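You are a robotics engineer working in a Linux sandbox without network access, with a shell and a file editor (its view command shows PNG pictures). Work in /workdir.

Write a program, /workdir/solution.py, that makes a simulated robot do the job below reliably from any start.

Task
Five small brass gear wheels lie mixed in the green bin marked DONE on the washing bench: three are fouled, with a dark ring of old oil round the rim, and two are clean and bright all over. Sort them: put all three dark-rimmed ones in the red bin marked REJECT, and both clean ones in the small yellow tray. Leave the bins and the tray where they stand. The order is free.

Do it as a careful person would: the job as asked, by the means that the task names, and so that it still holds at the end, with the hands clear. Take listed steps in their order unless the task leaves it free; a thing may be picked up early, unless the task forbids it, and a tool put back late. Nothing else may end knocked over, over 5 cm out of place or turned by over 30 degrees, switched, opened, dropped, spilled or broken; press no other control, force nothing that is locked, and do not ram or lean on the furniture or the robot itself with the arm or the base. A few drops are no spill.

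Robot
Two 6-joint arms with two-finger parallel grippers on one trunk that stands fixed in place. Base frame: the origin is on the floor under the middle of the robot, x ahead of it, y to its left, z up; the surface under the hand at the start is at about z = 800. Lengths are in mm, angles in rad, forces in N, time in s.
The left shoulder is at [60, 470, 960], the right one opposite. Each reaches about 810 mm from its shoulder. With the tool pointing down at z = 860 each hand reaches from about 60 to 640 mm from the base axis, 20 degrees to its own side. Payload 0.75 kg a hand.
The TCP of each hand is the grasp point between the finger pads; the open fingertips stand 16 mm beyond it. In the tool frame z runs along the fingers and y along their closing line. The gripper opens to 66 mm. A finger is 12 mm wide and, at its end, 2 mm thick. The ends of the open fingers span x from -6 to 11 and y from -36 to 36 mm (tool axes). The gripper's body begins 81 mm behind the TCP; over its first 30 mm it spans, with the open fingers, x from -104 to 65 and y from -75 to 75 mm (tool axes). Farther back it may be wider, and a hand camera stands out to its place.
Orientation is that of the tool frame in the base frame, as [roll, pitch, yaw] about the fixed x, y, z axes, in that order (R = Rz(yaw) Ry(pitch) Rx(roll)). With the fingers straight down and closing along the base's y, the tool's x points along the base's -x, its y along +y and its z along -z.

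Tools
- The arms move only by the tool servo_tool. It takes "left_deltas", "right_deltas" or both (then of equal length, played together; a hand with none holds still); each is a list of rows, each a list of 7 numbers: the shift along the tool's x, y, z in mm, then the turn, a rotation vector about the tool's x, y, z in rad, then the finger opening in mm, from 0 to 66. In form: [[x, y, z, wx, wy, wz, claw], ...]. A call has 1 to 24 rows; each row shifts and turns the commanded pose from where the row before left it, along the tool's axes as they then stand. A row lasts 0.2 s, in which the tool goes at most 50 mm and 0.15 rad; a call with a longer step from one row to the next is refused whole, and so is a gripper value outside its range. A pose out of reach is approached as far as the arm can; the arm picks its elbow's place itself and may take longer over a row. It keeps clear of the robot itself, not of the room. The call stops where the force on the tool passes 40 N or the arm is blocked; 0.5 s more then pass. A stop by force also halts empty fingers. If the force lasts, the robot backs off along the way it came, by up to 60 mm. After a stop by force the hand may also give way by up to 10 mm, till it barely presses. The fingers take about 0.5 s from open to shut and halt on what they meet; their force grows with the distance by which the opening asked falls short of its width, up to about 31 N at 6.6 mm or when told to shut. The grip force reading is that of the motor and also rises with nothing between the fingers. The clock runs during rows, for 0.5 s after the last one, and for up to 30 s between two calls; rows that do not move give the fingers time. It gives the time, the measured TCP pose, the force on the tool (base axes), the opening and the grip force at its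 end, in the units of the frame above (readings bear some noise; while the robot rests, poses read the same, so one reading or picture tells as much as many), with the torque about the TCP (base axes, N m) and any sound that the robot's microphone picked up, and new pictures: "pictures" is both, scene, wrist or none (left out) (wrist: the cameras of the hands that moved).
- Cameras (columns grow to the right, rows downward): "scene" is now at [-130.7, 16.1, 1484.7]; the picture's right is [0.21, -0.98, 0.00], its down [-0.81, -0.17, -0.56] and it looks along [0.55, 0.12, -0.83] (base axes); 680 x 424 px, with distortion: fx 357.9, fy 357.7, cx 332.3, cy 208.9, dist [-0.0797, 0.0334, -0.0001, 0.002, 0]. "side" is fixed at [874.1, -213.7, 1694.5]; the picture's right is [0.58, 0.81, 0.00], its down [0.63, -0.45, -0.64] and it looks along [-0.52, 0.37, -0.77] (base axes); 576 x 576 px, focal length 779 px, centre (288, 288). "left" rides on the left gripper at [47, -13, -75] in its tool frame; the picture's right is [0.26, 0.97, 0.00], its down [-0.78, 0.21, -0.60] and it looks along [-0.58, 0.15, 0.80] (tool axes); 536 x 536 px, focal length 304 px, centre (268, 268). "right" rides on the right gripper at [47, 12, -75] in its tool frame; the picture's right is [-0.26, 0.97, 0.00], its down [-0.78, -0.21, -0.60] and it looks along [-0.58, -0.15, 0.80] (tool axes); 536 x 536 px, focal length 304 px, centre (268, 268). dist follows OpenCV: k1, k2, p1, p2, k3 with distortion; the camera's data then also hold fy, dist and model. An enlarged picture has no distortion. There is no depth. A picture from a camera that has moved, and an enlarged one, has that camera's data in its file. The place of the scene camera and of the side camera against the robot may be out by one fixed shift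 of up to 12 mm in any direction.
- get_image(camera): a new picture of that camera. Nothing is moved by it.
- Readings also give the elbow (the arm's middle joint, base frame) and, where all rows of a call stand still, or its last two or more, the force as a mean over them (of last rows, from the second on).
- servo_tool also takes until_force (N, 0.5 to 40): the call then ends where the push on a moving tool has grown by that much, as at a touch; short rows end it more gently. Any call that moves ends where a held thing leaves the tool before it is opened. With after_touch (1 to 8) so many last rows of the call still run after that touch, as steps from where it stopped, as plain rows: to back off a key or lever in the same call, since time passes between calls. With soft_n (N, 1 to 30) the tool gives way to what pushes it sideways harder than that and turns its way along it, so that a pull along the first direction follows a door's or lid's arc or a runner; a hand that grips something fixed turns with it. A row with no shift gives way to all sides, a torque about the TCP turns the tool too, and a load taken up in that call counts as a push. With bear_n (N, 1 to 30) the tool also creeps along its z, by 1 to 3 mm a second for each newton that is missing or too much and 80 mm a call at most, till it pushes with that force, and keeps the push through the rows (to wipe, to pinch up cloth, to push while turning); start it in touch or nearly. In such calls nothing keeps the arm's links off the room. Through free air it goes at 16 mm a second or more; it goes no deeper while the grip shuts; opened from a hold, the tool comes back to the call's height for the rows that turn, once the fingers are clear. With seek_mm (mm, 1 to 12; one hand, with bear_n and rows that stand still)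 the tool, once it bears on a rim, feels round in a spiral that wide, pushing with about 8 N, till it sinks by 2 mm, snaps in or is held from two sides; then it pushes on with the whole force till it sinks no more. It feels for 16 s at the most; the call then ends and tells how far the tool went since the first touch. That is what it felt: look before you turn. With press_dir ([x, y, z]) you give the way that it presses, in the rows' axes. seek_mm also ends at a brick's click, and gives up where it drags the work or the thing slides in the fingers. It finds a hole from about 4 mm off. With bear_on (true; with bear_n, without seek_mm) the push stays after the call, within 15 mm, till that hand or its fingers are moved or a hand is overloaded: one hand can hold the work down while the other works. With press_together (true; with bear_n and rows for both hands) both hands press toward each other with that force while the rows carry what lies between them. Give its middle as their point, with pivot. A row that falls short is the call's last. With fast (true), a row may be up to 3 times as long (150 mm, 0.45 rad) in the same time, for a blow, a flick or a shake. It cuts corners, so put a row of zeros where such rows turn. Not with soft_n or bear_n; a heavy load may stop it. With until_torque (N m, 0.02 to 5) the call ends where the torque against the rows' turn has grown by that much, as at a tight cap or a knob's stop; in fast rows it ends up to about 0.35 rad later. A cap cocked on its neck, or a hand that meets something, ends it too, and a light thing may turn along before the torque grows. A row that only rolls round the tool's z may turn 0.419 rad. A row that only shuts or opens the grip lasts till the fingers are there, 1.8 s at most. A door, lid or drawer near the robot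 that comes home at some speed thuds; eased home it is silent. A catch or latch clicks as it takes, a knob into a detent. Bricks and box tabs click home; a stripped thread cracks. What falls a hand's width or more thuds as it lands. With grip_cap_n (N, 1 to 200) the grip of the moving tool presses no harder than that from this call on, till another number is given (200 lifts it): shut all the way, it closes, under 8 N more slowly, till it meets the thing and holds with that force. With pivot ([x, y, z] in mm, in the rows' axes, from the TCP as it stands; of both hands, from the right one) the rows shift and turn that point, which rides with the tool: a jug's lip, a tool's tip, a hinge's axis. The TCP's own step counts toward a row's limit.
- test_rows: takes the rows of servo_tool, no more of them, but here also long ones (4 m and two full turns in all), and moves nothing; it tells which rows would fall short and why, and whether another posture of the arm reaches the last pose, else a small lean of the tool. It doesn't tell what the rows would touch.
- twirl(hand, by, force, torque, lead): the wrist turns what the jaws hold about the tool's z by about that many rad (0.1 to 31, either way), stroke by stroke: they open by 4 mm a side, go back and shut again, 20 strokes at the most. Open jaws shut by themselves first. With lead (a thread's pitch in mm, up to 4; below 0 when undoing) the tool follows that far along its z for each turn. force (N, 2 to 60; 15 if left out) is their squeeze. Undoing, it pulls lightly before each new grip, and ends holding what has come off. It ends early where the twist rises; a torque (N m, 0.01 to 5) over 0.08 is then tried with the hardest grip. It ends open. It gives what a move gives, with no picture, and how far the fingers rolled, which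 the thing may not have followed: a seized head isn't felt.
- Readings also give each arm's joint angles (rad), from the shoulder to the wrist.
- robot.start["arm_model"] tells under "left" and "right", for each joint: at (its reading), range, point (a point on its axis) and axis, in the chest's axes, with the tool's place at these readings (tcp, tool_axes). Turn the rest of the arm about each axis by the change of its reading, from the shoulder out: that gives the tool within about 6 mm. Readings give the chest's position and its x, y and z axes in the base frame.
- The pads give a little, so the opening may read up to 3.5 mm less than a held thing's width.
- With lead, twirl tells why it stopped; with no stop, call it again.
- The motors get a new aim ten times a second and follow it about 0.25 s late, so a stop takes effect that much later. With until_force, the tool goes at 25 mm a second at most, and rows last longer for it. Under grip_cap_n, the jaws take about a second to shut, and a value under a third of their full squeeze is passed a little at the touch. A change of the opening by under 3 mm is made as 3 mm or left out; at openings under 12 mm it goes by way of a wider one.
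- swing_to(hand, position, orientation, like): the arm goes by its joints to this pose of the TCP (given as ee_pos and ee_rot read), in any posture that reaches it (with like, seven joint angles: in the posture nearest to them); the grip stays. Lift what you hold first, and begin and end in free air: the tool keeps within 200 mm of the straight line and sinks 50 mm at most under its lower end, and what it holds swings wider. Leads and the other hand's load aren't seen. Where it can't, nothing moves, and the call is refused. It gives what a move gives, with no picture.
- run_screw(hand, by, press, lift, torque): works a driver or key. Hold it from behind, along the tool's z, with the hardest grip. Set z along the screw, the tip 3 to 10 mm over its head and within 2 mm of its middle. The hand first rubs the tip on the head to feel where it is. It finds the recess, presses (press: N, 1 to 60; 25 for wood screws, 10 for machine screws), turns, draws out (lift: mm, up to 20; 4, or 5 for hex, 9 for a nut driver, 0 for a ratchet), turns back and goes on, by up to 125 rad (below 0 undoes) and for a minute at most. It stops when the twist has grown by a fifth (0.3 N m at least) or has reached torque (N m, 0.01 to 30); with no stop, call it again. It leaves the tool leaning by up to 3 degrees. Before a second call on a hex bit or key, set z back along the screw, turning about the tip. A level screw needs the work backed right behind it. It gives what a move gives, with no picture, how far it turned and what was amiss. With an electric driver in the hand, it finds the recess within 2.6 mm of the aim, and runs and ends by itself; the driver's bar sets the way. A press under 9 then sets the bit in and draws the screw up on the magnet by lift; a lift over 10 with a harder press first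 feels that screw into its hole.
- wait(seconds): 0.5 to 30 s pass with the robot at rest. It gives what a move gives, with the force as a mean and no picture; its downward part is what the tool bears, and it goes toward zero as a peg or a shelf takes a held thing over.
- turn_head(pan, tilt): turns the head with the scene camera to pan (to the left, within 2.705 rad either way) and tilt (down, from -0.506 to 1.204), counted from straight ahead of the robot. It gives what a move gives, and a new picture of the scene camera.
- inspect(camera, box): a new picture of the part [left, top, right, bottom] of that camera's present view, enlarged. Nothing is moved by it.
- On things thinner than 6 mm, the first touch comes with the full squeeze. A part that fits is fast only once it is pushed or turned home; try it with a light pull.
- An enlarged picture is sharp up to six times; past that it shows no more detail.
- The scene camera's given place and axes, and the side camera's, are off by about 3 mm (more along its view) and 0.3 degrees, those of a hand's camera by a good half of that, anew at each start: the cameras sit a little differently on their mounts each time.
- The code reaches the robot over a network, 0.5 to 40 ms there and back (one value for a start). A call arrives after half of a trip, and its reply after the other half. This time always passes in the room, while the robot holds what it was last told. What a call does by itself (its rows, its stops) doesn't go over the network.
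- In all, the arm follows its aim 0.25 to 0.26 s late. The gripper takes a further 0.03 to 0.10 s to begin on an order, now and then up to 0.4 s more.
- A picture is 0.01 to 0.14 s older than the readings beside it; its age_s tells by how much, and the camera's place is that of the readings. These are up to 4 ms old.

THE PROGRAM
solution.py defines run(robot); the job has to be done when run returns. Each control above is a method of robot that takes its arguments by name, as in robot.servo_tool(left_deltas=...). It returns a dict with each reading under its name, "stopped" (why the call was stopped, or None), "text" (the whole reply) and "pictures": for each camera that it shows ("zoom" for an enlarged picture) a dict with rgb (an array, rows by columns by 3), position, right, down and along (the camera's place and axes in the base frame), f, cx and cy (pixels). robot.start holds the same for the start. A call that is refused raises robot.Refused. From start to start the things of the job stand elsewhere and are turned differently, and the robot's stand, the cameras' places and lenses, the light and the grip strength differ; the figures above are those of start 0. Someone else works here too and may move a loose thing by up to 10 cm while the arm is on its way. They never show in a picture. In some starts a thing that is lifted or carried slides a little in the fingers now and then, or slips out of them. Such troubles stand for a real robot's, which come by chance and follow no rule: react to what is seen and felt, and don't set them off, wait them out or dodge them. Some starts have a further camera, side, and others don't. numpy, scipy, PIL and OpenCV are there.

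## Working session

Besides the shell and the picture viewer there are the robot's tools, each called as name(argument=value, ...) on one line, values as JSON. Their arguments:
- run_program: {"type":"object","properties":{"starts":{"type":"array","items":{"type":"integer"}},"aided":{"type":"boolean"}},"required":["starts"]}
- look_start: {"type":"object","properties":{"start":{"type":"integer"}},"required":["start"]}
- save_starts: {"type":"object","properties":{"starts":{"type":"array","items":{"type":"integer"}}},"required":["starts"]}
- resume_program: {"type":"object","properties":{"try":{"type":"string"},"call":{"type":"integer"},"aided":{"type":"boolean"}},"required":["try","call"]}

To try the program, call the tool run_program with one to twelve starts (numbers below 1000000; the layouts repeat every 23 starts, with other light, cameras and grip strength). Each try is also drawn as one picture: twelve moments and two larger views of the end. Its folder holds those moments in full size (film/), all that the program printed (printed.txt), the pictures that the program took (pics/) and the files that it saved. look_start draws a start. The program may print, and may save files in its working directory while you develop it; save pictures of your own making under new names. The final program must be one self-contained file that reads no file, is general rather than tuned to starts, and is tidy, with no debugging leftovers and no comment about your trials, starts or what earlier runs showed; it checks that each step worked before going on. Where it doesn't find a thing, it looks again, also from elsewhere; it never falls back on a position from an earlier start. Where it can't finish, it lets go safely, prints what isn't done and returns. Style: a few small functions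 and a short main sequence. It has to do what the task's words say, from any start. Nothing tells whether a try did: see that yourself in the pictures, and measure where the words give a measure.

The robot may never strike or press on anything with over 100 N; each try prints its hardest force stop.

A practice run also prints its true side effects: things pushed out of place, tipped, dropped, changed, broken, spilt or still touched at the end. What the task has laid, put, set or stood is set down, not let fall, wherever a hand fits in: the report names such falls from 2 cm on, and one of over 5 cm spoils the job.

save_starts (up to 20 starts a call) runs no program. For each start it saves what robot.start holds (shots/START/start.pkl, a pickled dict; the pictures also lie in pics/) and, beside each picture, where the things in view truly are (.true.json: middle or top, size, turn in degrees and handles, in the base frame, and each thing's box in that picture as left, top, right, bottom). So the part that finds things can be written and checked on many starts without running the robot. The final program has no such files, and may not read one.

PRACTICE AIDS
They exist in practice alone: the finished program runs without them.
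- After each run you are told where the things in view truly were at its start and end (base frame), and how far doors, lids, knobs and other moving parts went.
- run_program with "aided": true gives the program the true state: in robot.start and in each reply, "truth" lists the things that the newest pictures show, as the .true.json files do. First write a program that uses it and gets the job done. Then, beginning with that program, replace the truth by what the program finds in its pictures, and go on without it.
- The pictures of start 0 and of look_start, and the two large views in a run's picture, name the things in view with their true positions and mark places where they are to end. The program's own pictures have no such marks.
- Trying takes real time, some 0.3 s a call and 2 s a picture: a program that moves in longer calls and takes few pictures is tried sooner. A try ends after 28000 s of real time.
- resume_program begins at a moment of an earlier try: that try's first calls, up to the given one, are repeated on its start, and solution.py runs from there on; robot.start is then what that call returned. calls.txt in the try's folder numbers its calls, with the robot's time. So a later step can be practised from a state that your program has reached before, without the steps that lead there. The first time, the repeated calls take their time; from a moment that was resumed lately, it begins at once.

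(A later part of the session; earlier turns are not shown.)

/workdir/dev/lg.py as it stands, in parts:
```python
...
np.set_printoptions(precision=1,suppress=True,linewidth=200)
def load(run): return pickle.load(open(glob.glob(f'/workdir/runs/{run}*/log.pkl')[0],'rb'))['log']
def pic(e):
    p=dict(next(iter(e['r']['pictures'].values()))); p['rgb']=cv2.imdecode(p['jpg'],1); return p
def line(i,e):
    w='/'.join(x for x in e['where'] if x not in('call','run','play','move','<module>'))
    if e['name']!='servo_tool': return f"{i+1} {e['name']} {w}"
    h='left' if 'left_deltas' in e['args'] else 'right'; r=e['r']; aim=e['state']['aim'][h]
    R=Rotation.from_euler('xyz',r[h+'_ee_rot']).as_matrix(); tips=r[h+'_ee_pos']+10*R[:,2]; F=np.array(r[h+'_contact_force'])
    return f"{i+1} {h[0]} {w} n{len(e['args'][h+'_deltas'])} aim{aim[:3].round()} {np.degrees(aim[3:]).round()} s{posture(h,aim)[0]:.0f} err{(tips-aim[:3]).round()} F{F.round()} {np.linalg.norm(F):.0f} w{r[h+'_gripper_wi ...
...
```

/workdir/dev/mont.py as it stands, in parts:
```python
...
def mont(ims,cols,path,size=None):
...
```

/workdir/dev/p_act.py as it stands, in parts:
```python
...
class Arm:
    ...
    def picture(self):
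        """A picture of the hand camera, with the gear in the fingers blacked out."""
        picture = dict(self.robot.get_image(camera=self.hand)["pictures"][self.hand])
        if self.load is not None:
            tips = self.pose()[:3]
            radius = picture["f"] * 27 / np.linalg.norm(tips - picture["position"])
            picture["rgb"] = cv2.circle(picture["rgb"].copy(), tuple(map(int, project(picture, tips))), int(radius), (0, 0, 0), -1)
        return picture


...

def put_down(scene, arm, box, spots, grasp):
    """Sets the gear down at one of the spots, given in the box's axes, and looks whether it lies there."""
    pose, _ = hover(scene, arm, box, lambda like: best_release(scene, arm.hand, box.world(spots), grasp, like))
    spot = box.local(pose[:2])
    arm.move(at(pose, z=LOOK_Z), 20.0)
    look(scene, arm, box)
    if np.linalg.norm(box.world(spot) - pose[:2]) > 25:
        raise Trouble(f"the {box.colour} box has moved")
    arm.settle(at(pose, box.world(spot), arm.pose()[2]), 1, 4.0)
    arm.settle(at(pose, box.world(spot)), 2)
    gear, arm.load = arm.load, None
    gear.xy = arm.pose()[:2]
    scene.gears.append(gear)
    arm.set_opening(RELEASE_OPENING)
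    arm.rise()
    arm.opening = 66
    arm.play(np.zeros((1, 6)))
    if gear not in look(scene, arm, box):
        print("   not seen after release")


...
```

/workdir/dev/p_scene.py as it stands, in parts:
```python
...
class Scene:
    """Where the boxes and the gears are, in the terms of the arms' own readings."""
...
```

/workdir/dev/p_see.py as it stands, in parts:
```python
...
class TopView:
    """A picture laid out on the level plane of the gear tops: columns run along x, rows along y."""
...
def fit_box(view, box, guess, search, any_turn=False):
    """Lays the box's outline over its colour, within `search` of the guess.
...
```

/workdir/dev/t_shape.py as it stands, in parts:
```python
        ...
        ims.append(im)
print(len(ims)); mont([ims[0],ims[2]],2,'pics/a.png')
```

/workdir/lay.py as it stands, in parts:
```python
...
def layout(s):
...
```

run_program(starts=[1,2,7,18], aided=true)

```text
start 1: the program ran to its end; ended at 234 s after 157 calls; force stops 0; side effects: none; picture: runs/008_start1/film.png
truly, at the start (base frame, mm): oily pinion middle [455.0, -88.0, 812.0], turned 90.0 degrees; inspection reject bin top [373.0, 166.0, 804.0], turned -14.0 degrees; oily pinion middle [405.0, -58.0, 812.0], turned 90.0 degrees; oily pinion middle [505.0, -118.0, 812.0], turned 90.0 degrees; brass pinion middle [405.0, -118.0, 812.0], turned 90.0 degrees; first kit tray top [504.0, -319.0, 803.0], turned 106.0 degrees; brass pinion middle [505.0, -58.0, 812.0], turned 90.0 degrees; parts bin middle [373.0, 166.0, 835.0], turned -14.0 degrees; parts bin middle [455.0, -88.0, 845.0], turned -90.0 degrees; drying cabinet door middle [628.0, -311.0, 1000.0], turned to 0.0 degrees (shut 0.0, open 110.0); kit tray middle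 [504.0, -319.0, 820.0], turned 105.0 degrees; ultrasonic cleaner power switch middle [686.0, 80.0, 957.0], turned to 0.0 degrees (shut 0.0, open 90.0); washing bench first drawer middle [498.0, 120.0, 676.0], slid to 0.0 (shut 0.0, open 331.0); wash button middle [692.0, 195.0, 962.0], slid to -0.0 (shut 0.0, open 4.0); wash time dial middle [686.0, 140.0, 882.0], turned to 0.0 degrees (shut 0.0, open 60.0)
truly, at the end (base frame, mm): oily pinion middle [352.0, 144.0, 812.0], turned 164.0 degrees; inspection reject bin top [373.0, 166.0, 804.0], turned -13.0 degrees; oily pinion middle [399.0, 91.0, 812.0], turned -16.0 degrees; oily pinion middle [375.0, 205.0, 812.0], turned 136.0 degrees; brass pinion middle [499.0, -301.0, 811.0], turned 126.0 degrees; first kit tray top [504.0, -319.0, 803.0], turned 106.0 degrees; brass pinion middle [505.0, -341.0, 811.0], turned -30.0 degrees; drying heat dial middle [636.0, -555.0, 1025.0], turned to 0.0 degrees (shut 0.0, open 120.0); drying cabinet power switch middle [636.0, -665.0, 1025.0], turned to 0.0 degrees (shut 0.0, open 90.0); sponge middle [430.0, -880.0, 816.0]
truly, parts that move: drying cabinet door turns from 0 (shut) to 110 (open) degrees: 0 at the start, 0 to 0 on the way, 0 at the end; ultrasonic cleaner power switch turns from 0 (shut) to 90 (open) degrees: 0 at the start, 0 to 0 on the way, 0 at the end; washing bench first drawer slides from 0 (shut) to 331 (open) mm: 0 at the start, 0 to 0 on the way, 0 at the end; wash button slides from 0 (shut) to 4 (open) mm: -0 at the start, -0 to -0 on the way, -0 at the end; wash time dial turns from 0 (shut) to 60 (open) degrees: 0 at the start, 0 to 0 on the way, 0 at the end; drying heat dial turns from 0 (shut) to 120 (open) degrees: 0 at the start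, 0 to 0 on the way, 0 at the end; drying cabinet power switch turns from 0 (shut) to 90 (open) degrees: 0 at the start, 0 to 0 on the way, 0 at the end; washing bench second drawer slides from 0 (shut) to 331 (open) mm: 0 at the start, 0 to 0 on the way, 0 at the end
right clean [ 414. -124.] -> yellow 7
   off [-0.2  1.4] z -0.1
   not seen after release
right fouled [454. -92.] -> red 7
   off [ 5.  -1.6] z -0.9
   off [ 2.  -0.4] z -0.7
TROUBLE holding the red box isn't where it was
   not seen after release
left fouled [407. -64.] -> red 9
   off [-0.6  0.4] z -0.1
   STOP call 75 stopped in row 4 (left hand): the held thing left the tool; the commanded pose is now the measured one
TROUBLE the gear slipped out of the left hand
left fouled [310.  54.] -> red 14
TROUBLE the fouled gear isn't where it was
right clean [504. -55.] -> yellow 16
   off [ 1.8 -0.9] z -0.7
   not seen after release
right fouled [ 511. -123.] -> green 19
   off [2.5 1.2] z 0.4
left fouled [400. -75.] -> red 9
   off [-3.8 -2.2] z -5.6
[('clean', array([ 507., -311.])), ('fouled', array([402.,  95.])), ('fouled', array([351., 140.])), ('clean', array([ 511., -352.])), ('fouled', array([375., 201.]))]

start 2: the program ran to its end; ended at 367 s after 261 calls; force stops 0; side effects: oily pinion on the floor; picture: runs/008_start2/film.png
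truly, at the start (base frame, mm): oily pinion middle [505.0, 138.0, 812.0], turned 90.0 degrees; inspection reject bin top [453.0, 355.0, 804.0], turned -111.0 degrees; oily pinion middle [455.0, 168.0, 812.0], turned 90.0 degrees; oily pinion middle [555.0, 108.0, 812.0], turned 90.0 degrees; brass pinion middle [455.0, 108.0, 812.0], turned 90.0 degrees; first kit tray top [581.0, -70.0, 803.0], turned -113.0 degrees; brass pinion middle [555.0, 168.0, 812.0], turned 90.0 degrees; parts bin middle [453.0, 355.0, 835.0], turned -111.0 degrees; parts bin middle [505.0, 138.0, 845.0], turned -90.0 degrees; wash button middle [742.0, 195.0, 962.0], slid to -0.0 (shut 0.0, open 4.0); kit tray middle [581.0, -70.0, 820.0], turned -114.0 degrees; cleaner lid middle [787.0, 390.0, 953.0], turned to -0.0 degrees (shut 0.0, open 100.0); wash time dial middle [736.0, 140.0, 882.0], turned to 0.0 degrees (shut 0.0, open 60.0); ultrasonic cleaner power switch middle [736.0, 80.0, 957.0], turned to 0.0 degrees (shut 0.0, open 90.0); washing bench first drawer middle [548.0, 120.0, 676.0], slid to 0.0 (shut 0.0, open 331.0)
truly, at the end (base frame, mm): oily pinion middle [642.0, 654.0, 8.0], turned -151.0 degrees; inspection reject bin top [453.0, 355.0, 804.0], turned -111.0 degrees; oily pinion middle [448.0, 359.0, 812.0], turned 87.0 degrees; oily pinion middle [498.0, 330.0, 812.0], turned 130.0 degrees; brass pinion middle [574.0, -86.0, 811.0], turned 102.0 degrees; first kit tray top [580.0, -70.0, 803.0], turned -113.0 degrees; brass pinion middle [556.0, 168.0, 812.0], turned 90.0 degrees; parts bin middle [506.0, 137.0, 845.0], turned -90.0 degrees; ultrasonic cleaner power switch middle [736.0, 80.0, 957.0], turned to 0.0 degrees (shut 0.0, open 90.0); wash time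 dial middle [736.0, 140.0, 882.0], turned to 0.0 degrees (shut 0.0, open 60.0); parts bin middle [453.0, 355.0, 835.0], turned -111.0 degrees; kit tray middle [580.0, -70.0, 820.0], turned -114.0 degrees; washing bench first drawer middle [548.0, 120.0, 676.0], slid to 0.0 (shut 0.0, open 331.0); cleaner lid middle [787.0, 390.0, 953.0], turned to -0.0 degrees (shut 0.0, open 100.0); sponge middle [480.0, -880.0, 816.0]
truly, parts that move: wash button slides from 0 (shut) to 4 (open) mm: -0 at the start, -0 to -0 on the way, -0 at the end; cleaner lid turns from 0 (shut) to 100 (open) degrees: -0 at the start, -0 to -0 on the way, -0 at the end; wash time dial turns from 0 (shut) to 60 (open) degrees: 0 at the start, 0 to 0 on the way, 0 at the end; ultrasonic cleaner power switch turns from 0 (shut) to 90 (open) degrees: 0 at the start, 0 to 0 on the way, 0 at the end; washing bench first drawer slides from 0 (shut) to 331 (open) mm: 0 at the start, 0 to 0 on the way, 0 at the end; drying cabinet door turns from 0 (shut) to 110 (open) degrees: 0 at the start, 0 to 0 on the way, 0 at the end
left fouled [520. 126.] -> red 0
   off [-0.7  0.5] z 0.5
   STOP call 17 stopped in row 7 (left hand): the held thing left the tool; the commanded pose is now the measured one
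TROUBLE the gear slipped out of the left hand
left fouled [496. 141.] -> red 1
   off [-1.3 -1. ] z 0.3
TROUBLE the left hand missed the gear
left fouled [455. 165.] -> red 0
   off [1.5 2. ] z 0.5
left fouled [510.  80.] -> red 5
   off [-0.6 -1.7] z 0.5
TROUBLE holding the red box isn't where it was
TROUBLE holding the red box has moved
TROUBLE holding the red box isn't where it was
left fouled [561. 106.] -> red 2
   off [-1.2 -0.8] z 1.3
   STOP call 122 stopped in row 7 (left hand): the held thing left the tool; the commanded pose is now the measured one
TROUBLE the gear slipped out of the left hand
left fouled [550. 114.] -> red 2
   off [-0.1 -0.3] z 1.0
TROUBLE holding the red box isn't where it was
left clean [455. 106.] -> green 29
   off [-2.6  1.8] z -0.9
left fouled [457. -88.] -> red 11
TROUBLE the fouled gear isn't where it was
right clean [400. -49.] -> yellow 19
   off [-1.6  0.8] z 0.1
   not seen after release
right clean [524. -37.] -> yellow 30
TROUBLE the clean gear isn't where it was
left clean [559. 166.] -> green 39
TROUBLE the clean gear isn't where it was
left clean [558. 167.] -> green 41
TROUBLE the clean gear isn't where it was
left clean [558. 166.] -> green 40
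TROUBLE the clean gear isn't where it was
left clean [559. 166.] -> green 40
TROUBLE the clean gear isn't where it was
left clean [558. 166.] -> green 40
TROUBLE the clean gear isn't where it was
left clean [559. 166.] -> green 41
TROUBLE the clean gear isn't where it was
[('fouled', array([452., 362.])), ('fouled', array([503., 332.])), ('clean', array([575., -91.]))]

start 7: the program ran to its end; ended at 155 s after 110 calls; force stops 3, the hardest at 40 N; side effects: oily pinion is still touched; picture: runs/008_start7/film.png
truly, at the start (base frame, mm): oily pinion middle [505.0, -197.0, 812.0], turned 90.0 degrees; inspection reject bin top [465.0, 46.0, 804.0], turned 43.0 degrees; oily pinion middle [455.0, -167.0, 812.0], turned 90.0 degrees; oily pinion middle [555.0, -227.0, 812.0], turned 90.0 degrees; brass pinion middle [455.0, -227.0, 812.0], turned 90.0 degrees; first kit tray top [461.0, -426.0, 803.0], turned -120.0 degrees; brass pinion middle [555.0, -167.0, 812.0], turned 90.0 degrees; parts bin middle [465.0, 46.0, 835.0], turned 43.0 degrees; kit tray middle [461.0, -426.0, 820.0], turned -122.0 degrees; drying cabinet door middle [678.0, -361.0, 1000.0], turned to 0.0 degrees (shut 0.0, open 110.0); parts bin middle [505.0, -197.0, 845.0], turned -90.0 degrees; drying heat dial middle [686.0, -605.0, 1025.0], turned to 0.0 degrees (shut 0.0, open 120.0)
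truly, at the end (base frame, mm): oily pinion middle [493.0, 8.0, 812.0], turned 132.0 degrees; inspection reject bin top [464.0, 45.0, 804.0], turned 42.0 degrees; oily pinion middle [447.0, 51.0, 812.0], turned 61.0 degrees; oily pinion middle [520.0, 34.0, 877.0], turned -134.0 degrees; brass pinion middle [465.0, -412.0, 811.0], turned 80.0 degrees; first kit tray top [461.0, -426.0, 803.0], turned -120.0 degrees; brass pinion middle [450.0, -445.0, 811.0], turned 86.0 degrees; parts bin middle [464.0, 45.0, 835.0], turned 42.0 degrees; washing bench first drawer middle [548.0, 70.0, 676.0], slid to 0.0 (shut 0.0, open 331.0); wash time dial middle [736.0, 90.0, 882.0], turned to 0.0 degrees (shut 0.0, open 60.0); ultrasonic cleaner power switch middle [736.0, 30.0, 957.0], turned to 0.0 degrees (shut 0.0, open 90.0); parts bin middle [506.0, -196.0, 845.0], turned -90.0 degrees; wash button middle [742.0, 145.0, 962.0], slid to -0.0 (shut 0.0, open 4.0); cleaner lid middle [788.0, 340.0, 953.0], turned to -0.0 degrees (shut 0.0, open 100.0); drying cabinet door middle [678.0, -361.0, 1000.0], turned to 0.0 degrees (shut 0.0, open 110.0)
truly, parts that move: drying cabinet door turns from 0 (shut) to 110 (open) degrees: 0 at the start, 0 to 0 on the way, 0 at the end; drying heat dial turns from 0 (shut) to 120 (open) degrees: 0 at the start, 0 to 0 on the way, 0 at the end; ultrasonic cleaner power switch turns from 0 (shut) to 90 (open) degrees: 0 at the start, 0 to 0 on the way, 0 at the end; wash time dial turns from 0 (shut) to 60 (open) degrees: 0 at the start, 0 to 0 on the way, 0 at the end; washing bench first drawer slides from 0 (shut) to 331 (open) mm: 0 at the start, 0 to 0 on the way, 0 at the end; drying cabinet power switch turns from 0 (shut) to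 90 (open) degrees: 0 at the start, 0 to 0 on the way, 0 at the end; washing bench second drawer slides from 0 (shut) to 331 (open) mm: 0 at the start, 0 to 0 on the way, 0 at the end; wash button slides from 0 (shut) to 4 (open) mm: -0 at the start, -0 to -0 on the way, -0 at the end
right clean [ 473. -228.] -> yellow 3
   off [ 1.2 -1. ] z -0.1
   not seen after release
right fouled [ 506. -196.] -> red 8
   off [ 0.9 -1.7] z -0.3
right fouled [ 457. -167.] -> red 10
   off [ 1.1 -0.5] z -0.8
right clean [ 559. -168.] -> yellow 10
   off [1.3 0.1] z -0.5
   not seen after release
right fouled [ 557. -227.] -> red 25
   off [ 4.  -1.2] z -1.3
   off [ 3.5 -1.2] z -1.6
TROUBLE holding the red box isn't where it was
   STOP call 108 stopped in row 5 (right hand): the force on the tool passed its limit at 40 N (the readings are from after the stop); the commanded pose is now the me
   STOP call 109 stopped in row 6 (right hand): the force on the tool passed its limit at 40 N (the readings are from after the stop); the commanded pose is now the me
   STOP call 110 stopped in row 7 (right hand): the force on the tool passed its limit at 40 N (the readings are from after the stop); the commanded pose is now the me
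TROUBLE the right hand was stopped
[('clean', array([ 466., -413.])), ('fouled', array([494.,   9.])), ('fouled', array([448.,  55.])), ('clean', array([ 450., -449.]))]

start 18: the program ran to its end; ended at 288 s after 157 calls; force stops 0; side effects: none; picture: runs/008_start18/film.png
truly, at the start (base frame, mm): oily pinion middle [505.0, -102.0, 812.0], turned 90.0 degrees; inspection reject bin top [430.0, 150.0, 804.0], turned -180.0 degrees; oily pinion middle [455.0, -72.0, 812.0], turned 90.0 degrees; oily pinion middle [555.0, -132.0, 812.0], turned 90.0 degrees; brass pinion middle [455.0, -132.0, 812.0], turned 90.0 degrees; first kit tray top [516.0, -381.0, 803.0], turned 146.0 degrees; brass pinion middle [555.0, -72.0, 812.0], turned 90.0 degrees; parts bin middle [430.0, 150.0, 835.0], turned -180.0 degrees; kit tray middle [516.0, -381.0, 820.0], turned 144.0 degrees; drying cabinet door middle [678.0, -311.0, 1000.0], turned to 0.0 degrees (shut 0.0, open 110.0); parts bin middle [505.0, -102.0, 845.0], turned -90.0 degrees; drying heat dial middle [686.0, -555.0, 1025.0], turned to 0.0 degrees (shut 0.0, open 120.0)
truly, at the end (base frame, mm): oily pinion middle [505.0, -102.0, 812.0], turned 90.0 degrees; inspection reject bin top [430.0, 150.0, 804.0], turned -180.0 degrees; oily pinion middle [455.0, -72.0, 812.0], turned 90.0 degrees; oily pinion middle [555.0, -132.0, 812.0], turned 90.0 degrees; brass pinion middle [509.0, -395.0, 811.0], turned 94.0 degrees; first kit tray top [516.0, -381.0, 803.0], turned 146.0 degrees; brass pinion middle [533.0, -363.0, 811.0], turned 82.0 degrees; parts bin middle [505.0, -102.0, 845.0], turned -90.0 degrees; parts bin middle [430.0, 150.0, 835.0], turned -180.0 degrees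; ultrasonic cleaner power switch middle [736.0, 80.0, 957.0], turned to 0.0 degrees (shut 0.0, open 90.0); drying cabinet door middle [678.0, -311.0, 1000.0], turned to 0.0 degrees (shut 0.0, open 110.0); washing bench first drawer middle [548.0, 120.0, 676.0], slid to 0.0 (shut 0.0, open 331.0); kit tray middle [516.0, -381.0, 820.0], turned 144.0 degrees; wash button middle [742.0, 195.0, 962.0], slid to -0.0 (shut 0.0, open 4.0); sponge middle [480.0, -880.0, 816.0]
truly, parts that move: drying cabinet door turns from 0 (shut) to 110 (open) degrees: 0 at the start, 0 to 0 on the way, 0 at the end; drying heat dial turns from 0 (shut) to 120 (open) degrees: 0 at the start, 0 to 0 on the way, 0 at the end; ultrasonic cleaner power switch turns from 0 (shut) to 90 (open) degrees: 0 at the start, 0 to 0 on the way, 0 at the end; wash time dial turns from 0 (shut) to 60 (open) degrees: 0 at the start, 0 to 0 on the way, 0 at the end; washing bench first drawer slides from 0 (shut) to 331 (open) mm: 0 at the start, 0 to 0 on the way, 0 at the end; wash button slides from 0 (shut) to 4 (open) mm: -0 at the start, -0 to -0 on the way, -0 at the end; drying cabinet power switch turns from 0 (shut) to 90 (open) degrees: 0 at the start, 0 to 0 on the way, 0 at the end; washing bench second drawer slides from 0 (shut) to 331 (open) mm: 0 at the start, 0 to 0 on the way, 0 at the end
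right clean [ 460. -141.] -> yellow 3
   off [-0.8  0.4] z -0.3
   not seen after release
right clean [556. -62.] -> yellow 11
TROUBLE the clean gear isn't where it was
right clean [556. -64.] -> yellow 11
   off [-1.5  0.8] z 2.4
   not seen after release
left fouled [461. -69.] -> red 22
TROUBLE the fouled gear isn't where it was
left fouled [451. -70.] -> red 20
TROUBLE the fouled gear isn't where it was
left fouled [451. -71.] -> red 21
TROUBLE the fouled gear isn't where it was
left fouled [451. -70.] -> red 21
TROUBLE the fouled gear isn't where it was
left fouled [451. -71.] -> red 21
TROUBLE the fouled gear isn't where it was
left fouled [451. -71.] -> red 21
TROUBLE the fouled gear isn't where it was
left fouled [451. -71.] -> red 20
TROUBLE the fouled gear isn't where it was
left fouled [451. -70.] -> red 20
TROUBLE the fouled gear isn't where it was
left fouled [452. -71.] -> red 21
TROUBLE the fouled gear isn't where it was
left fouled [451. -70.] -> red 21
TROUBLE the fouled gear isn't where it was
left fouled [452. -72.] -> red 21
TROUBLE the fouled gear isn't where it was
left fouled [452. -70.] -> red 21
TROUBLE the fouled gear isn't where it was
left fouled [452. -72.] -> red 21
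TROUBLE the fouled gear isn't where it was
[('fouled', array([ 553., -131.])), ('fouled', array([ 503., -103.])), ('clean', array([ 503., -397.])), ('clean', array([ 532., -365.]))]
```

```bash
cd /workdir; cat > dev/slip.py <<'E'
import sys
exec(open('/workdir/dev/lg.py').read().split("if __name__")[0])
L=load(sys.argv[1])
def tg(e): return [(t['name'][0],[int(v) for v in t['centre']],t.get('tilt')) for t in e['r'].get('truth',[]) if 'pinion' in t['name']]
for i in range(int(sys.argv[2])-1,int(sys.argv[3])):
    e=L[i]; print(line(i,e), e['r'].get('t',''), {k:v for k,v in e['r'].items() if 'sound' in k or 'heard' in k}, sorted(tg(e)) if e['r'].get('pictures') else '')
E
python3 dev/slip.py 008_start2 15 36 | cut -c1-260; python3 dev/slip.py 008_start2 121 127| cut -c1-260;  python3 dev/slip.py 008_start1/../008_start1 1 1 2>/dev/null
```

```text
15 get_image pick_up/picture  {} [('b', [455, 108, 812], 0), ('b', [555, 168, 812], 0), ('o', [455, 168, 812], 0), ('o', [505, 138, 812], 0), ('o', [555, 108, 812], 0)]
16 l pick_up/set_opening n3 aim[502. 136. 807.] [ 7. -0. -4.] s536 err[3. 0. 5.] F[10. -8. 10.] 16 w34.3 22.4 {} 
17 l hover/travel/rise n9 aim[502. 136. 958.] [ 7. -0. -4.] s571 err[ -1.   2. -64.] F[-10.   9.  -3.] 14 w5.5 STOP 25.4 {} 
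18 l park/travel/rise n5 aim[501. 139. 958.] [ 7.  0. -4.] s572 err[ -1.   1. -17.] F[ 4. -5. -6.] 9 w5.5 26.9 {} 
19 l park/travel n14 aim[ 230.  600. 1050.] [0. 0. 0.] s369 err[-0.  0. -7.] F[-2. -3. -8.] 9 w5.5 30.2 {} 
20 turn_head _run_code/survey 31.2 {} [('b', [455, 108, 812], 0), ('b', [555, 168, 812], 0), ('o', [455, 168, 812], 0), ('o', [496, 143, 812], 0), ('o', [555, 108, 812], 0)]
21 inspect survey/zoom_on  {} [('b', [455, 108, 812], 0), ('b', [555, 168, 812], 0), ('o', [455, 168, 812], 0), ('o', [496, 143, 812], 0), ('o', [555, 108, 812], 0)]
22 inspect survey/zoom_on  {} [('b', [455, 108, 812], 0), ('b', [555, 168, 812], 0), ('o', [455, 168, 812], 0), ('o', [496, 143, 812], 0), ('o', [555, 108, 812], 0)]
23 inspect survey/zoom_on  {} [('b', [455, 108, 812], 0), ('b', [555, 168, 812], 0), ('o', [455, 168, 812], 0), ('o', [496, 143, 812], 0), ('o', [555, 108, 812], 0)]
24 l pick_up/hover/travel n14 aim[496. 141. 958.] [ 3. -2. -3.] s572 err[-4.  2.  4.] F[-20.  16.  -6.] 26 w51.0 37.9 {} 
25 get_image pick_up/hover/look/look_at_gears/picture  {} [('b', [455, 108, 812], 0), ('b', [555, 168, 812], 0), ('o', [455, 168, 812], 0), ('o', [496, 143, 812], 0), ('o', [555, 108, 812], 0)]
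26 l pick_up n7 aim[495. 137. 854.] [-0.  0. -1.] s558 err[ 2. -1.  9.] F[-0.  0.  4.] 5 w51.0 40.4 {} 
27 get_image pick_up/look/look_at_gears/picture  {} [('b', [455, 108, 812], 0), ('b', [555, 168, 812], 0), ('o', [455, 168, 812], 0), ('o', [496, 143, 812], 0), ('o', [555, 108, 812], 0)]
28 l pick_up/settle n1 aim[494. 141. 854.] [-0.  0. -1.] s555 err[ 1. -2.  2.] F[10. -9.  4.] 14 w51.0 41.2 {} 
29 l pick_up/settle n4 aim[495. 142. 810.] [-0.  0. -1.] s549 err[ 3. -2. 11.] F[ 4. -3.  5.] 7 w51.0 42.5 {} 
30 l pick_up/settle n1 aim[493. 142. 802.] [-0.  0. -1.] s546 err[ 4. -1. 11.] F[ 3. -4.  5.] 7 w51.0 43.2 {} 
31 get_image pick_up/picture  {} [('b', [455, 108, 812], 0), ('b', [555, 168, 812], 0), ('o', [455, 168, 812], 0), ('o', [510, 87, 812], 0), ('o', [555, 108, 812], 0)]
32 l pick_up/set_opening n3 aim[493. 142. 802.] [-0.  0. -1.] s546 err[ 3. -1.  9.] F[ 12. -10.  10.] 18 w4.8 44.8 {} 
33 l pick_up/set_opening n3 aim[493. 142. 802.] [-0.  0. -1.] s546 err[5. 1. 9.] F[10. -5.  3.] 11 w50.6 47.0 {} 
34 l park/travel/rise n9 aim[493. 142. 958.] [ 2. -2. -1.] s572 err[ -0.   1. -16.] F[-0.  1. -9.] 9 w50.8 49.3 {} 
35 l park/travel n14 aim[ 230.  600. 1050.] [0. 0. 0.] s369 err[-0. -1. -7.] F[-2. -3. -8.] 9 w50.8 52.6 {} 
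36 turn_head _run_code/survey 53.6 {} [('b', [455, 108, 812], 0), ('b', [555, 168, 812], 0), ('o', [455, 168, 812], 0), ('o', [510, 87, 812], 0), ('o', [555, 108, 812], 0)]
121 l pick_up/set_opening n3 aim[554. 108. 807.] [ 13. -16. -58.] s543 err[ 3. -2.  9.] F[ 4. -3.  7.] 8 w34.5 164.9 {} 
122 l hover/travel/rise n9 aim[554. 108. 958.] [ 14. -16. -58.] s572 err[ -1.   1. -61.] F[10. -7.  3.] 13 w5.9 STOP 167.6 {} 
123 l park/travel/rise n5 aim[553. 110. 958.] [ 13. -16. -58.] s572 err[ -1.   0. -18.] F[ 9. -6. -5.] 12 w5.9 169.1 {} 
124 l park/travel n15 aim[ 230.  600. 1050.] [0. 0. 0.] s369 err[-0. -1. -5.] F[-0. -1. -9.] 9 w5.9 172.6 {} 
125 turn_head _run_code/survey 173.6 {} [('b', [455, 108, 812], 0), ('b', [555, 168, 812], 0), ('o', [448, 359, 812], 0), ('o', [549, 114, 812], 0), ('o', [642, 654, 8], 0)]
126 inspect survey/zoom_on  {} [('b', [455, 108, 812], 0), ('b', [555, 168, 812], 0), ('o', [448, 359, 812], 0), ('o', [549, 114, 812], 0), ('o', [642, 654, 8], 0)]
127 inspect survey/zoom_on  {} [('b', [455, 108, 812], 0), ('b', [555, 168, 812], 0), ('o', [448, 359, 812], 0), ('o', [549, 114, 812], 0), ('o', [642, 654, 8], 0)]
1 l park/travel n17 aim[ 230.  600. 1050.] [0. 0. 0.] s369 err[-3. -3. -6.] F[-7. -6. -6.] 11 w50.9 4.0 {} 
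```

View /workdir/runs/008_start2/film.png

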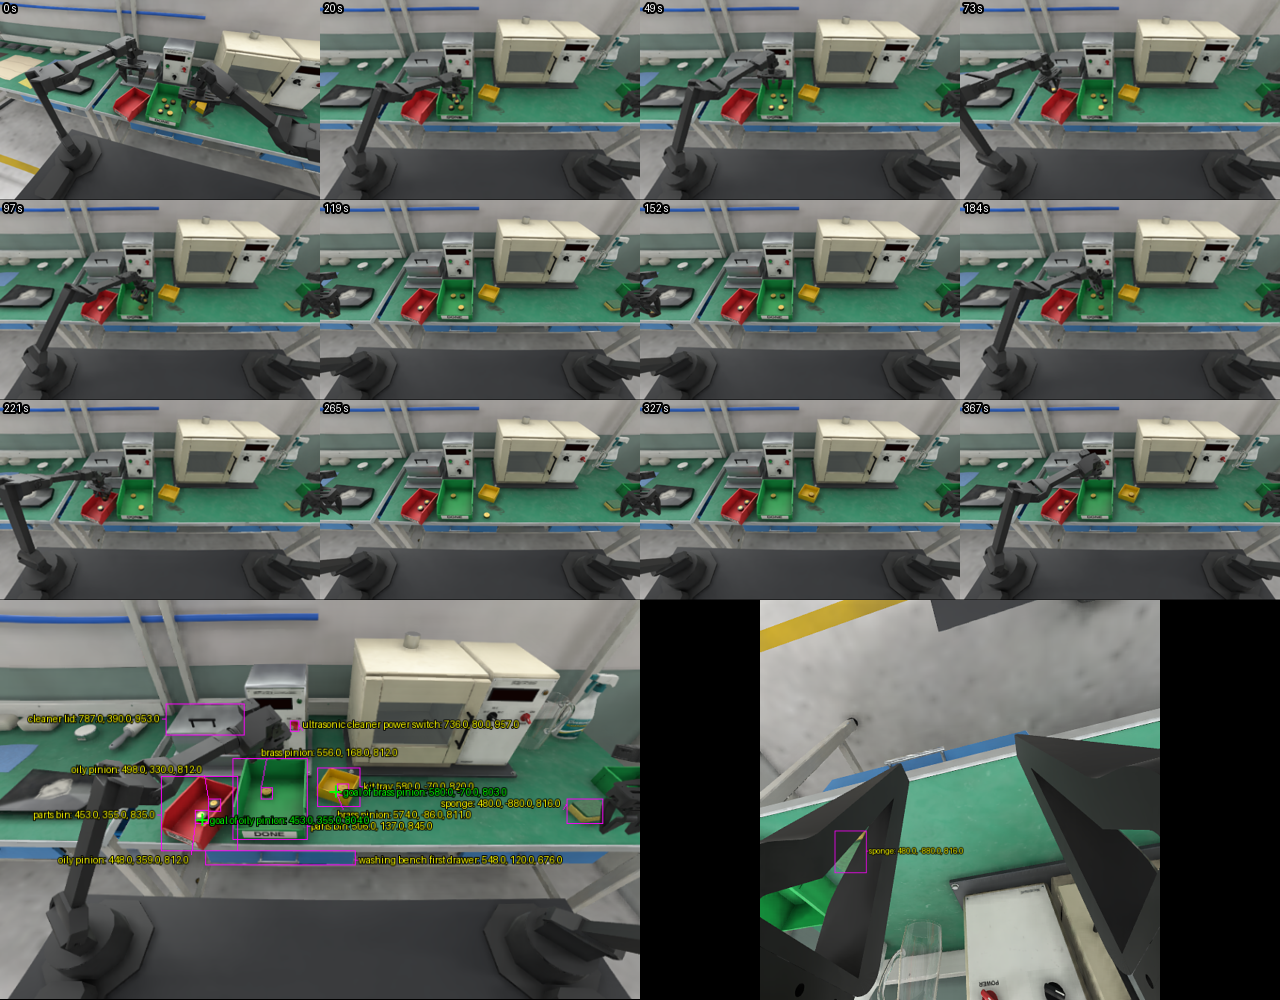

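```bash
cd /workdir; sed -i "s#runs/{run}\*/log.pkl#runs/{run}/log.pkl#" dev/lg.py; cat > dev/hov.py <<'E'
import sys
exec(open('/workdir/dev/lg.py').read().split("if __name__")[0])
ims=[]
for run in sys.argv[1:]:
    L=load(run); n=0; last=None
    for i,e in enumerate(L[:-1]):
        if e['name']=='get_image' and 'park' in L[i+1]['where'] and ('hover' in e['where'] or 'put_down' in e['where']) and 'set_opening' not in L[i-3]['where']:
            l=line(i-1,L[i-1])
            if last is not None and np.abs(pic(e)['position']-last).max()<25: continue
            last=pic(e)['position']; print(run,l)
            im=pic(e)['rgb'].copy(); cv2.putText(im,f'{run} {i+1}',(5,25),0,.8,(255,0,255),2); ims.append(im)
mont(ims,5,'pics/a.png',(300,300))
E
python3 dev/hov.py 008_start1 008_start2 008_start7 008_start18 | cut -c1-120
```

```text
008_start1 82 l pick_up/hover/travel n17 aim[310.  54. 958.] [   5.   -5. -103.] s503 err[-0.  3.  5.] F[-9. 16. -5.] 19
008_start2 79 l put_down n7 aim[471. 356. 858.] [  5.   0. -33.] s423 err[ 3. -2.  7.] F[ 2. -1.  6.] 6 w35.4
008_start2 105 l put_down n7 aim[470. 316. 858.] [  -6.  -10. -135.] s458 err[2. 0. 8.] F[ 3. -0.  5.] 6 w34.8
008_start2 190 l pick_up/hover/travel n4 aim[457. -88. 958.] [ 23. -33. -58.] s572 err[-6.  2.  5.] F[-14.  19.  -2.] 24
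008_start2 218 r pick_up/hover/travel n4 aim[524. -37. 958.] [13. 25. 65.] s572 err[ -2.   0. -13.] F[-7. -6. -6.] 11 w5
008_start2 225 l pick_up/hover/travel n14 aim[559. 166. 958.] [26. 15. 36.] s572 err[-7.  1.  8.] F[-18.  17.  -5.] 25 w
008_start7 106 r put_down n7 aim[524.  38. 858.] [16. 25. 79.] s593 err[-2. -1. -4.] F[-26. -27.  -3.] 37 w34.5
008_start18 29 r pick_up/hover/travel n11 aim[556. -62. 958.] [17. 25. 62.] s572 err[-1. -2.  1.] F[-12. -10.  -1.] 15 w
008_start18 61 l pick_up/hover/travel n1 aim[461. -69. 958.] [ 15. -35. -87.] s572 err[1. 4. 6.] F[-15.  18.  -3.] 24 w5
```

View /workdir/pics/a.png

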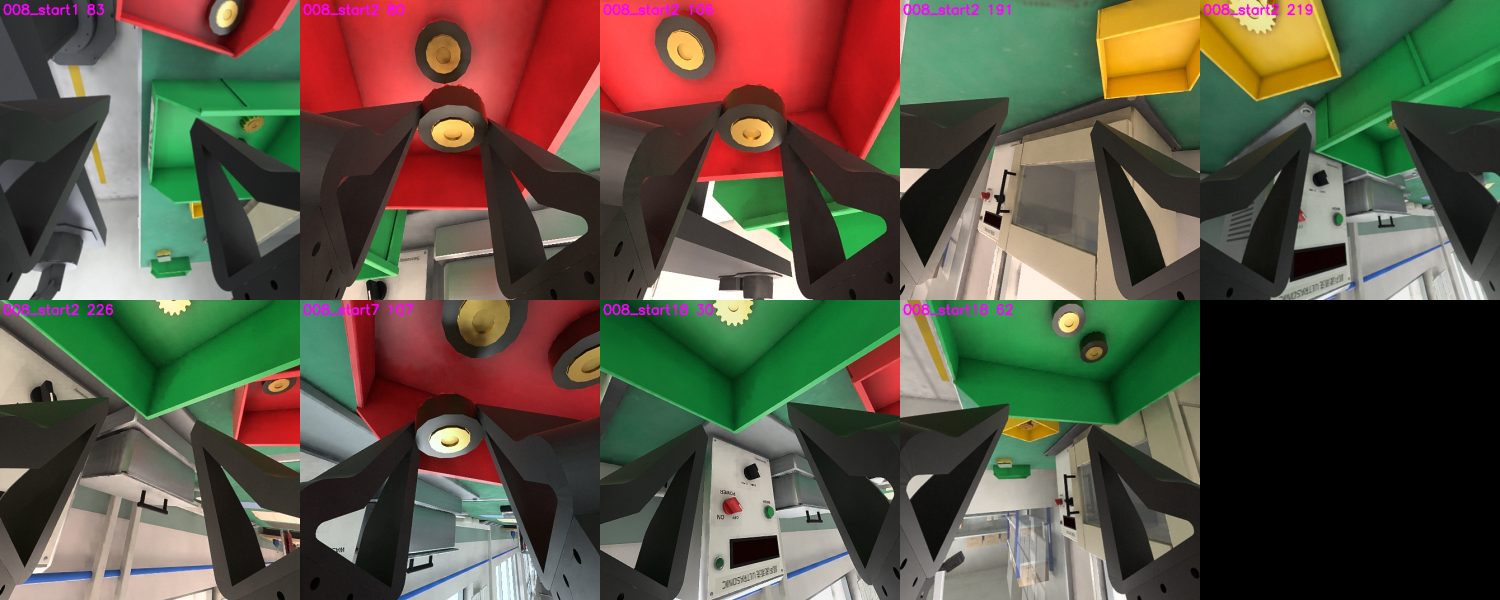

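```bash
cd /workdir; cat > dev/acc.py <<'E'
import sys
exec(open('/workdir/dev/lg.py').read().split("if __name__")[0])
sys.path.insert(0,'/workdir'); from lay import layout
for run in sys.argv[1:]:
    L=load(run); lay=layout(int(run.split('start')[1])); T={'red':lay['R'],'yellow':lay['Y'],'green':lay['G']}
    first=next(e for e in L if e['state']['boxes']['red'] and 'pick_up' in e['where'])['state']['boxes']
    offs=[e['state']['offset'] for e in L if 'pick_up' in e['where'] and 'set_opening' in e['where']]
    print(run,'scene err',{k:np.array(v[:2])-T[k][:2] for k,v in first.items()},'offsets',*[o.round() for o in offs[:6]])
    out=[]
    for i,e in enumerate(L[:-1]):
        if 'look_at_box' in e['where']:
            p=pic(e); k=min(('red','yellow'),key=lambda k:np.linalg.norm(p['position'][:2]-T[k][:2]))
            b=Scene().boxes[k]; g=np.array(e['state']['boxes'][k]); b.xy=g[:2]
            pose,seen,wrong=fit_box(TopView(p,b.xy,b.length+40,2.),b,g,0)
            out.append('%s%s %3.0f %3.0f %.2f %.2f'%(k[0],'H' if 'hover' in e['where'] else 'l' if e['state']['load'][ 'left'] or e['state']['load']['right'] else 'A',*(pose[:2]-T[k][:2]),seen,wrong))
    for j in range(0,len(out),6): print('   ',' | '.join(out[j:j+6]))
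E
python3 dev/acc.py 007_start0 008_start1 008_start7 008_start18; python3 dev/lg.py 008_start7 104 110 | cut -c1-130; python3 dev/lg.py 008_start1 74 75 | cut -c1-130
```

```text
007_start0 scene err {'green': array([ 7.5, -4.5]), 'red': array([ 6. , -7.6]), 'yellow': array([ 9.7, -7.1])} offsets [-12.   0.] [-12.   1.] [-9.  1.] [-7. -3.]
    rH   3  -9 0.69 0.06 | rl   2 -16 0.48 0.10 | rA   3  -9 0.84 0.03 | rH  -0  -8 0.57 0.06 | rH  -2  -8 0.48 0.05 | rl -12 -15 0.28 0.06
    rA  -3  -9 0.44 0.02 | rH   4 -10 0.45 0.07 | rl   6  -6 0.35 0.04 | rA   5 -11 0.51 0.03
008_start1 scene err {'green': array([11.8, -7.5]), 'red': array([ 9.3, -4.3]), 'yellow': array([10.8, -7.9])} offsets [-11.   2.] [-8. -0.] [-10.   8.] [-6.  0.] [-10.  -4.] [-11.  -1.]
    yH  -4   1 0.96 0.18 | yl  -0  -4 0.74 0.02 | yA  -4  -2 1.00 0.01 | rH   1 -12 0.68 0.06 | rH   1 -11 0.67 0.07 | rH   6 -14 0.44 0.01
    rH  -5 -16 0.59 0.04 | rl  -1  -9 0.39 0.03 | rA   0 -16 0.74 0.05 | yH  -7  -3 0.50 0.01 | yl   1 -14 0.73 0.03 | yA  -6  -2 0.64 0.00
    rH  -1  -0 0.47 0.02 | rl  -2  -5 0.37 0.04 | rA  -0  -0 0.61 0.01
008_start7 scene err {'green': array([18.7, -1.9]), 'red': array([17.3,  3.2]), 'yellow': array([19.4, -4.2])} offsets [-19.   3.] [-17.   1.] [-16.   2.] [-18.   3.] [-22.   3.]
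    yH  -1  -1 0.93 0.21 | yl   0   2 0.74 0.00 | yA   1   3 0.98 0.00 | rH   3   5 0.60 0.04 | rl   6   5 0.31 0.02 | rA   2   3 0.58 0.05
    rH   2   3 0.64 0.05 | rl  -3  11 0.42 0.03 | rA   1   2 0.69 0.03 | yH   3   1 0.89 0.03 | yl   2   1 0.72 0.01 | yA   3  -0 1.01 0.00
    rH   1   4 0.24 0.01 | rl   2   2 0.18 0.04
008_start18 scene err {'green': array([13.6, -9.7]), 'red': array([ 5.2, -4.7]), 'yellow': array([  6.8, -14.1])} offsets [-6. 17.] [-1. 11.]
    yH   8   4 0.99 0.20 | yl   5   2 0.77 0.01 | yA   7   4 1.02 0.01 | yH  18  15 0.82 0.29 | yl  11   6 0.71 0.02 | yA   9   1 0.83 0.00
104 get_image put_down/hover/look/look_at_box/picture
105 r put_down/hover/travel n7 aim[524.  38. 958.] [24. 34. 79.] s572 err[-2.  1. -4.] F[-18. -17.  -4.] 25 w34.5
106 r put_down n7 aim[524.  38. 858.] [16. 25. 79.] s593 err[-2. -1. -4.] F[-26. -27.  -3.] 37 w34.5
107 get_image put_down/look/look_at_box/picture
108 r park/travel/rise n7 aim[524.  38. 958.] [24. 34. 79.] s572 err[ -3.  -3. -91.] F[-26. -27.  -4.] 38 w34.2 STOP
    stopped in row 5 (right hand): the force on the tool passed its limit at 40 N (the readings are from after the stop); the comm
109 r park/travel/rise n11 aim[524.  38. 958.] [24. 34. 79.] s572 err[ -4.  -3. -83.] F[-24. -26.  -4.] 36 w34.2 STOP
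    stopped in row 6 (right hand): the force on the tool passed its limit at 40 N (the readings are from after the stop); the comm
110 r park/travel/rise n14 aim[524.  38. 958.] [24. 34. 79.] s572 err[ -4.  -4. -80.] F[-25. -25.  -3.] 35 w34.2 STOP
    stopped in row 7 (right hand): the force on the tool passed its limit at 40 N (the readings are from after the stop); the comm
74 l hover/travel/rise n9 aim[408. -53. 958.] [ 10. -23.  95.] s572 err[ -1.  -1. -23.] F[ 18. -28.   2.] 34 w34.6
75 l put_down/hover/travel n7 aim[371. 152. 958.] [-1. -5. 78.] s480 err[ 18. -98. -12.] F[-3.  4. -1.] 5 w6.7 STOP
    stopped in row 4 (left hand): the held thing left the tool; the commanded pose is now the measured one
```

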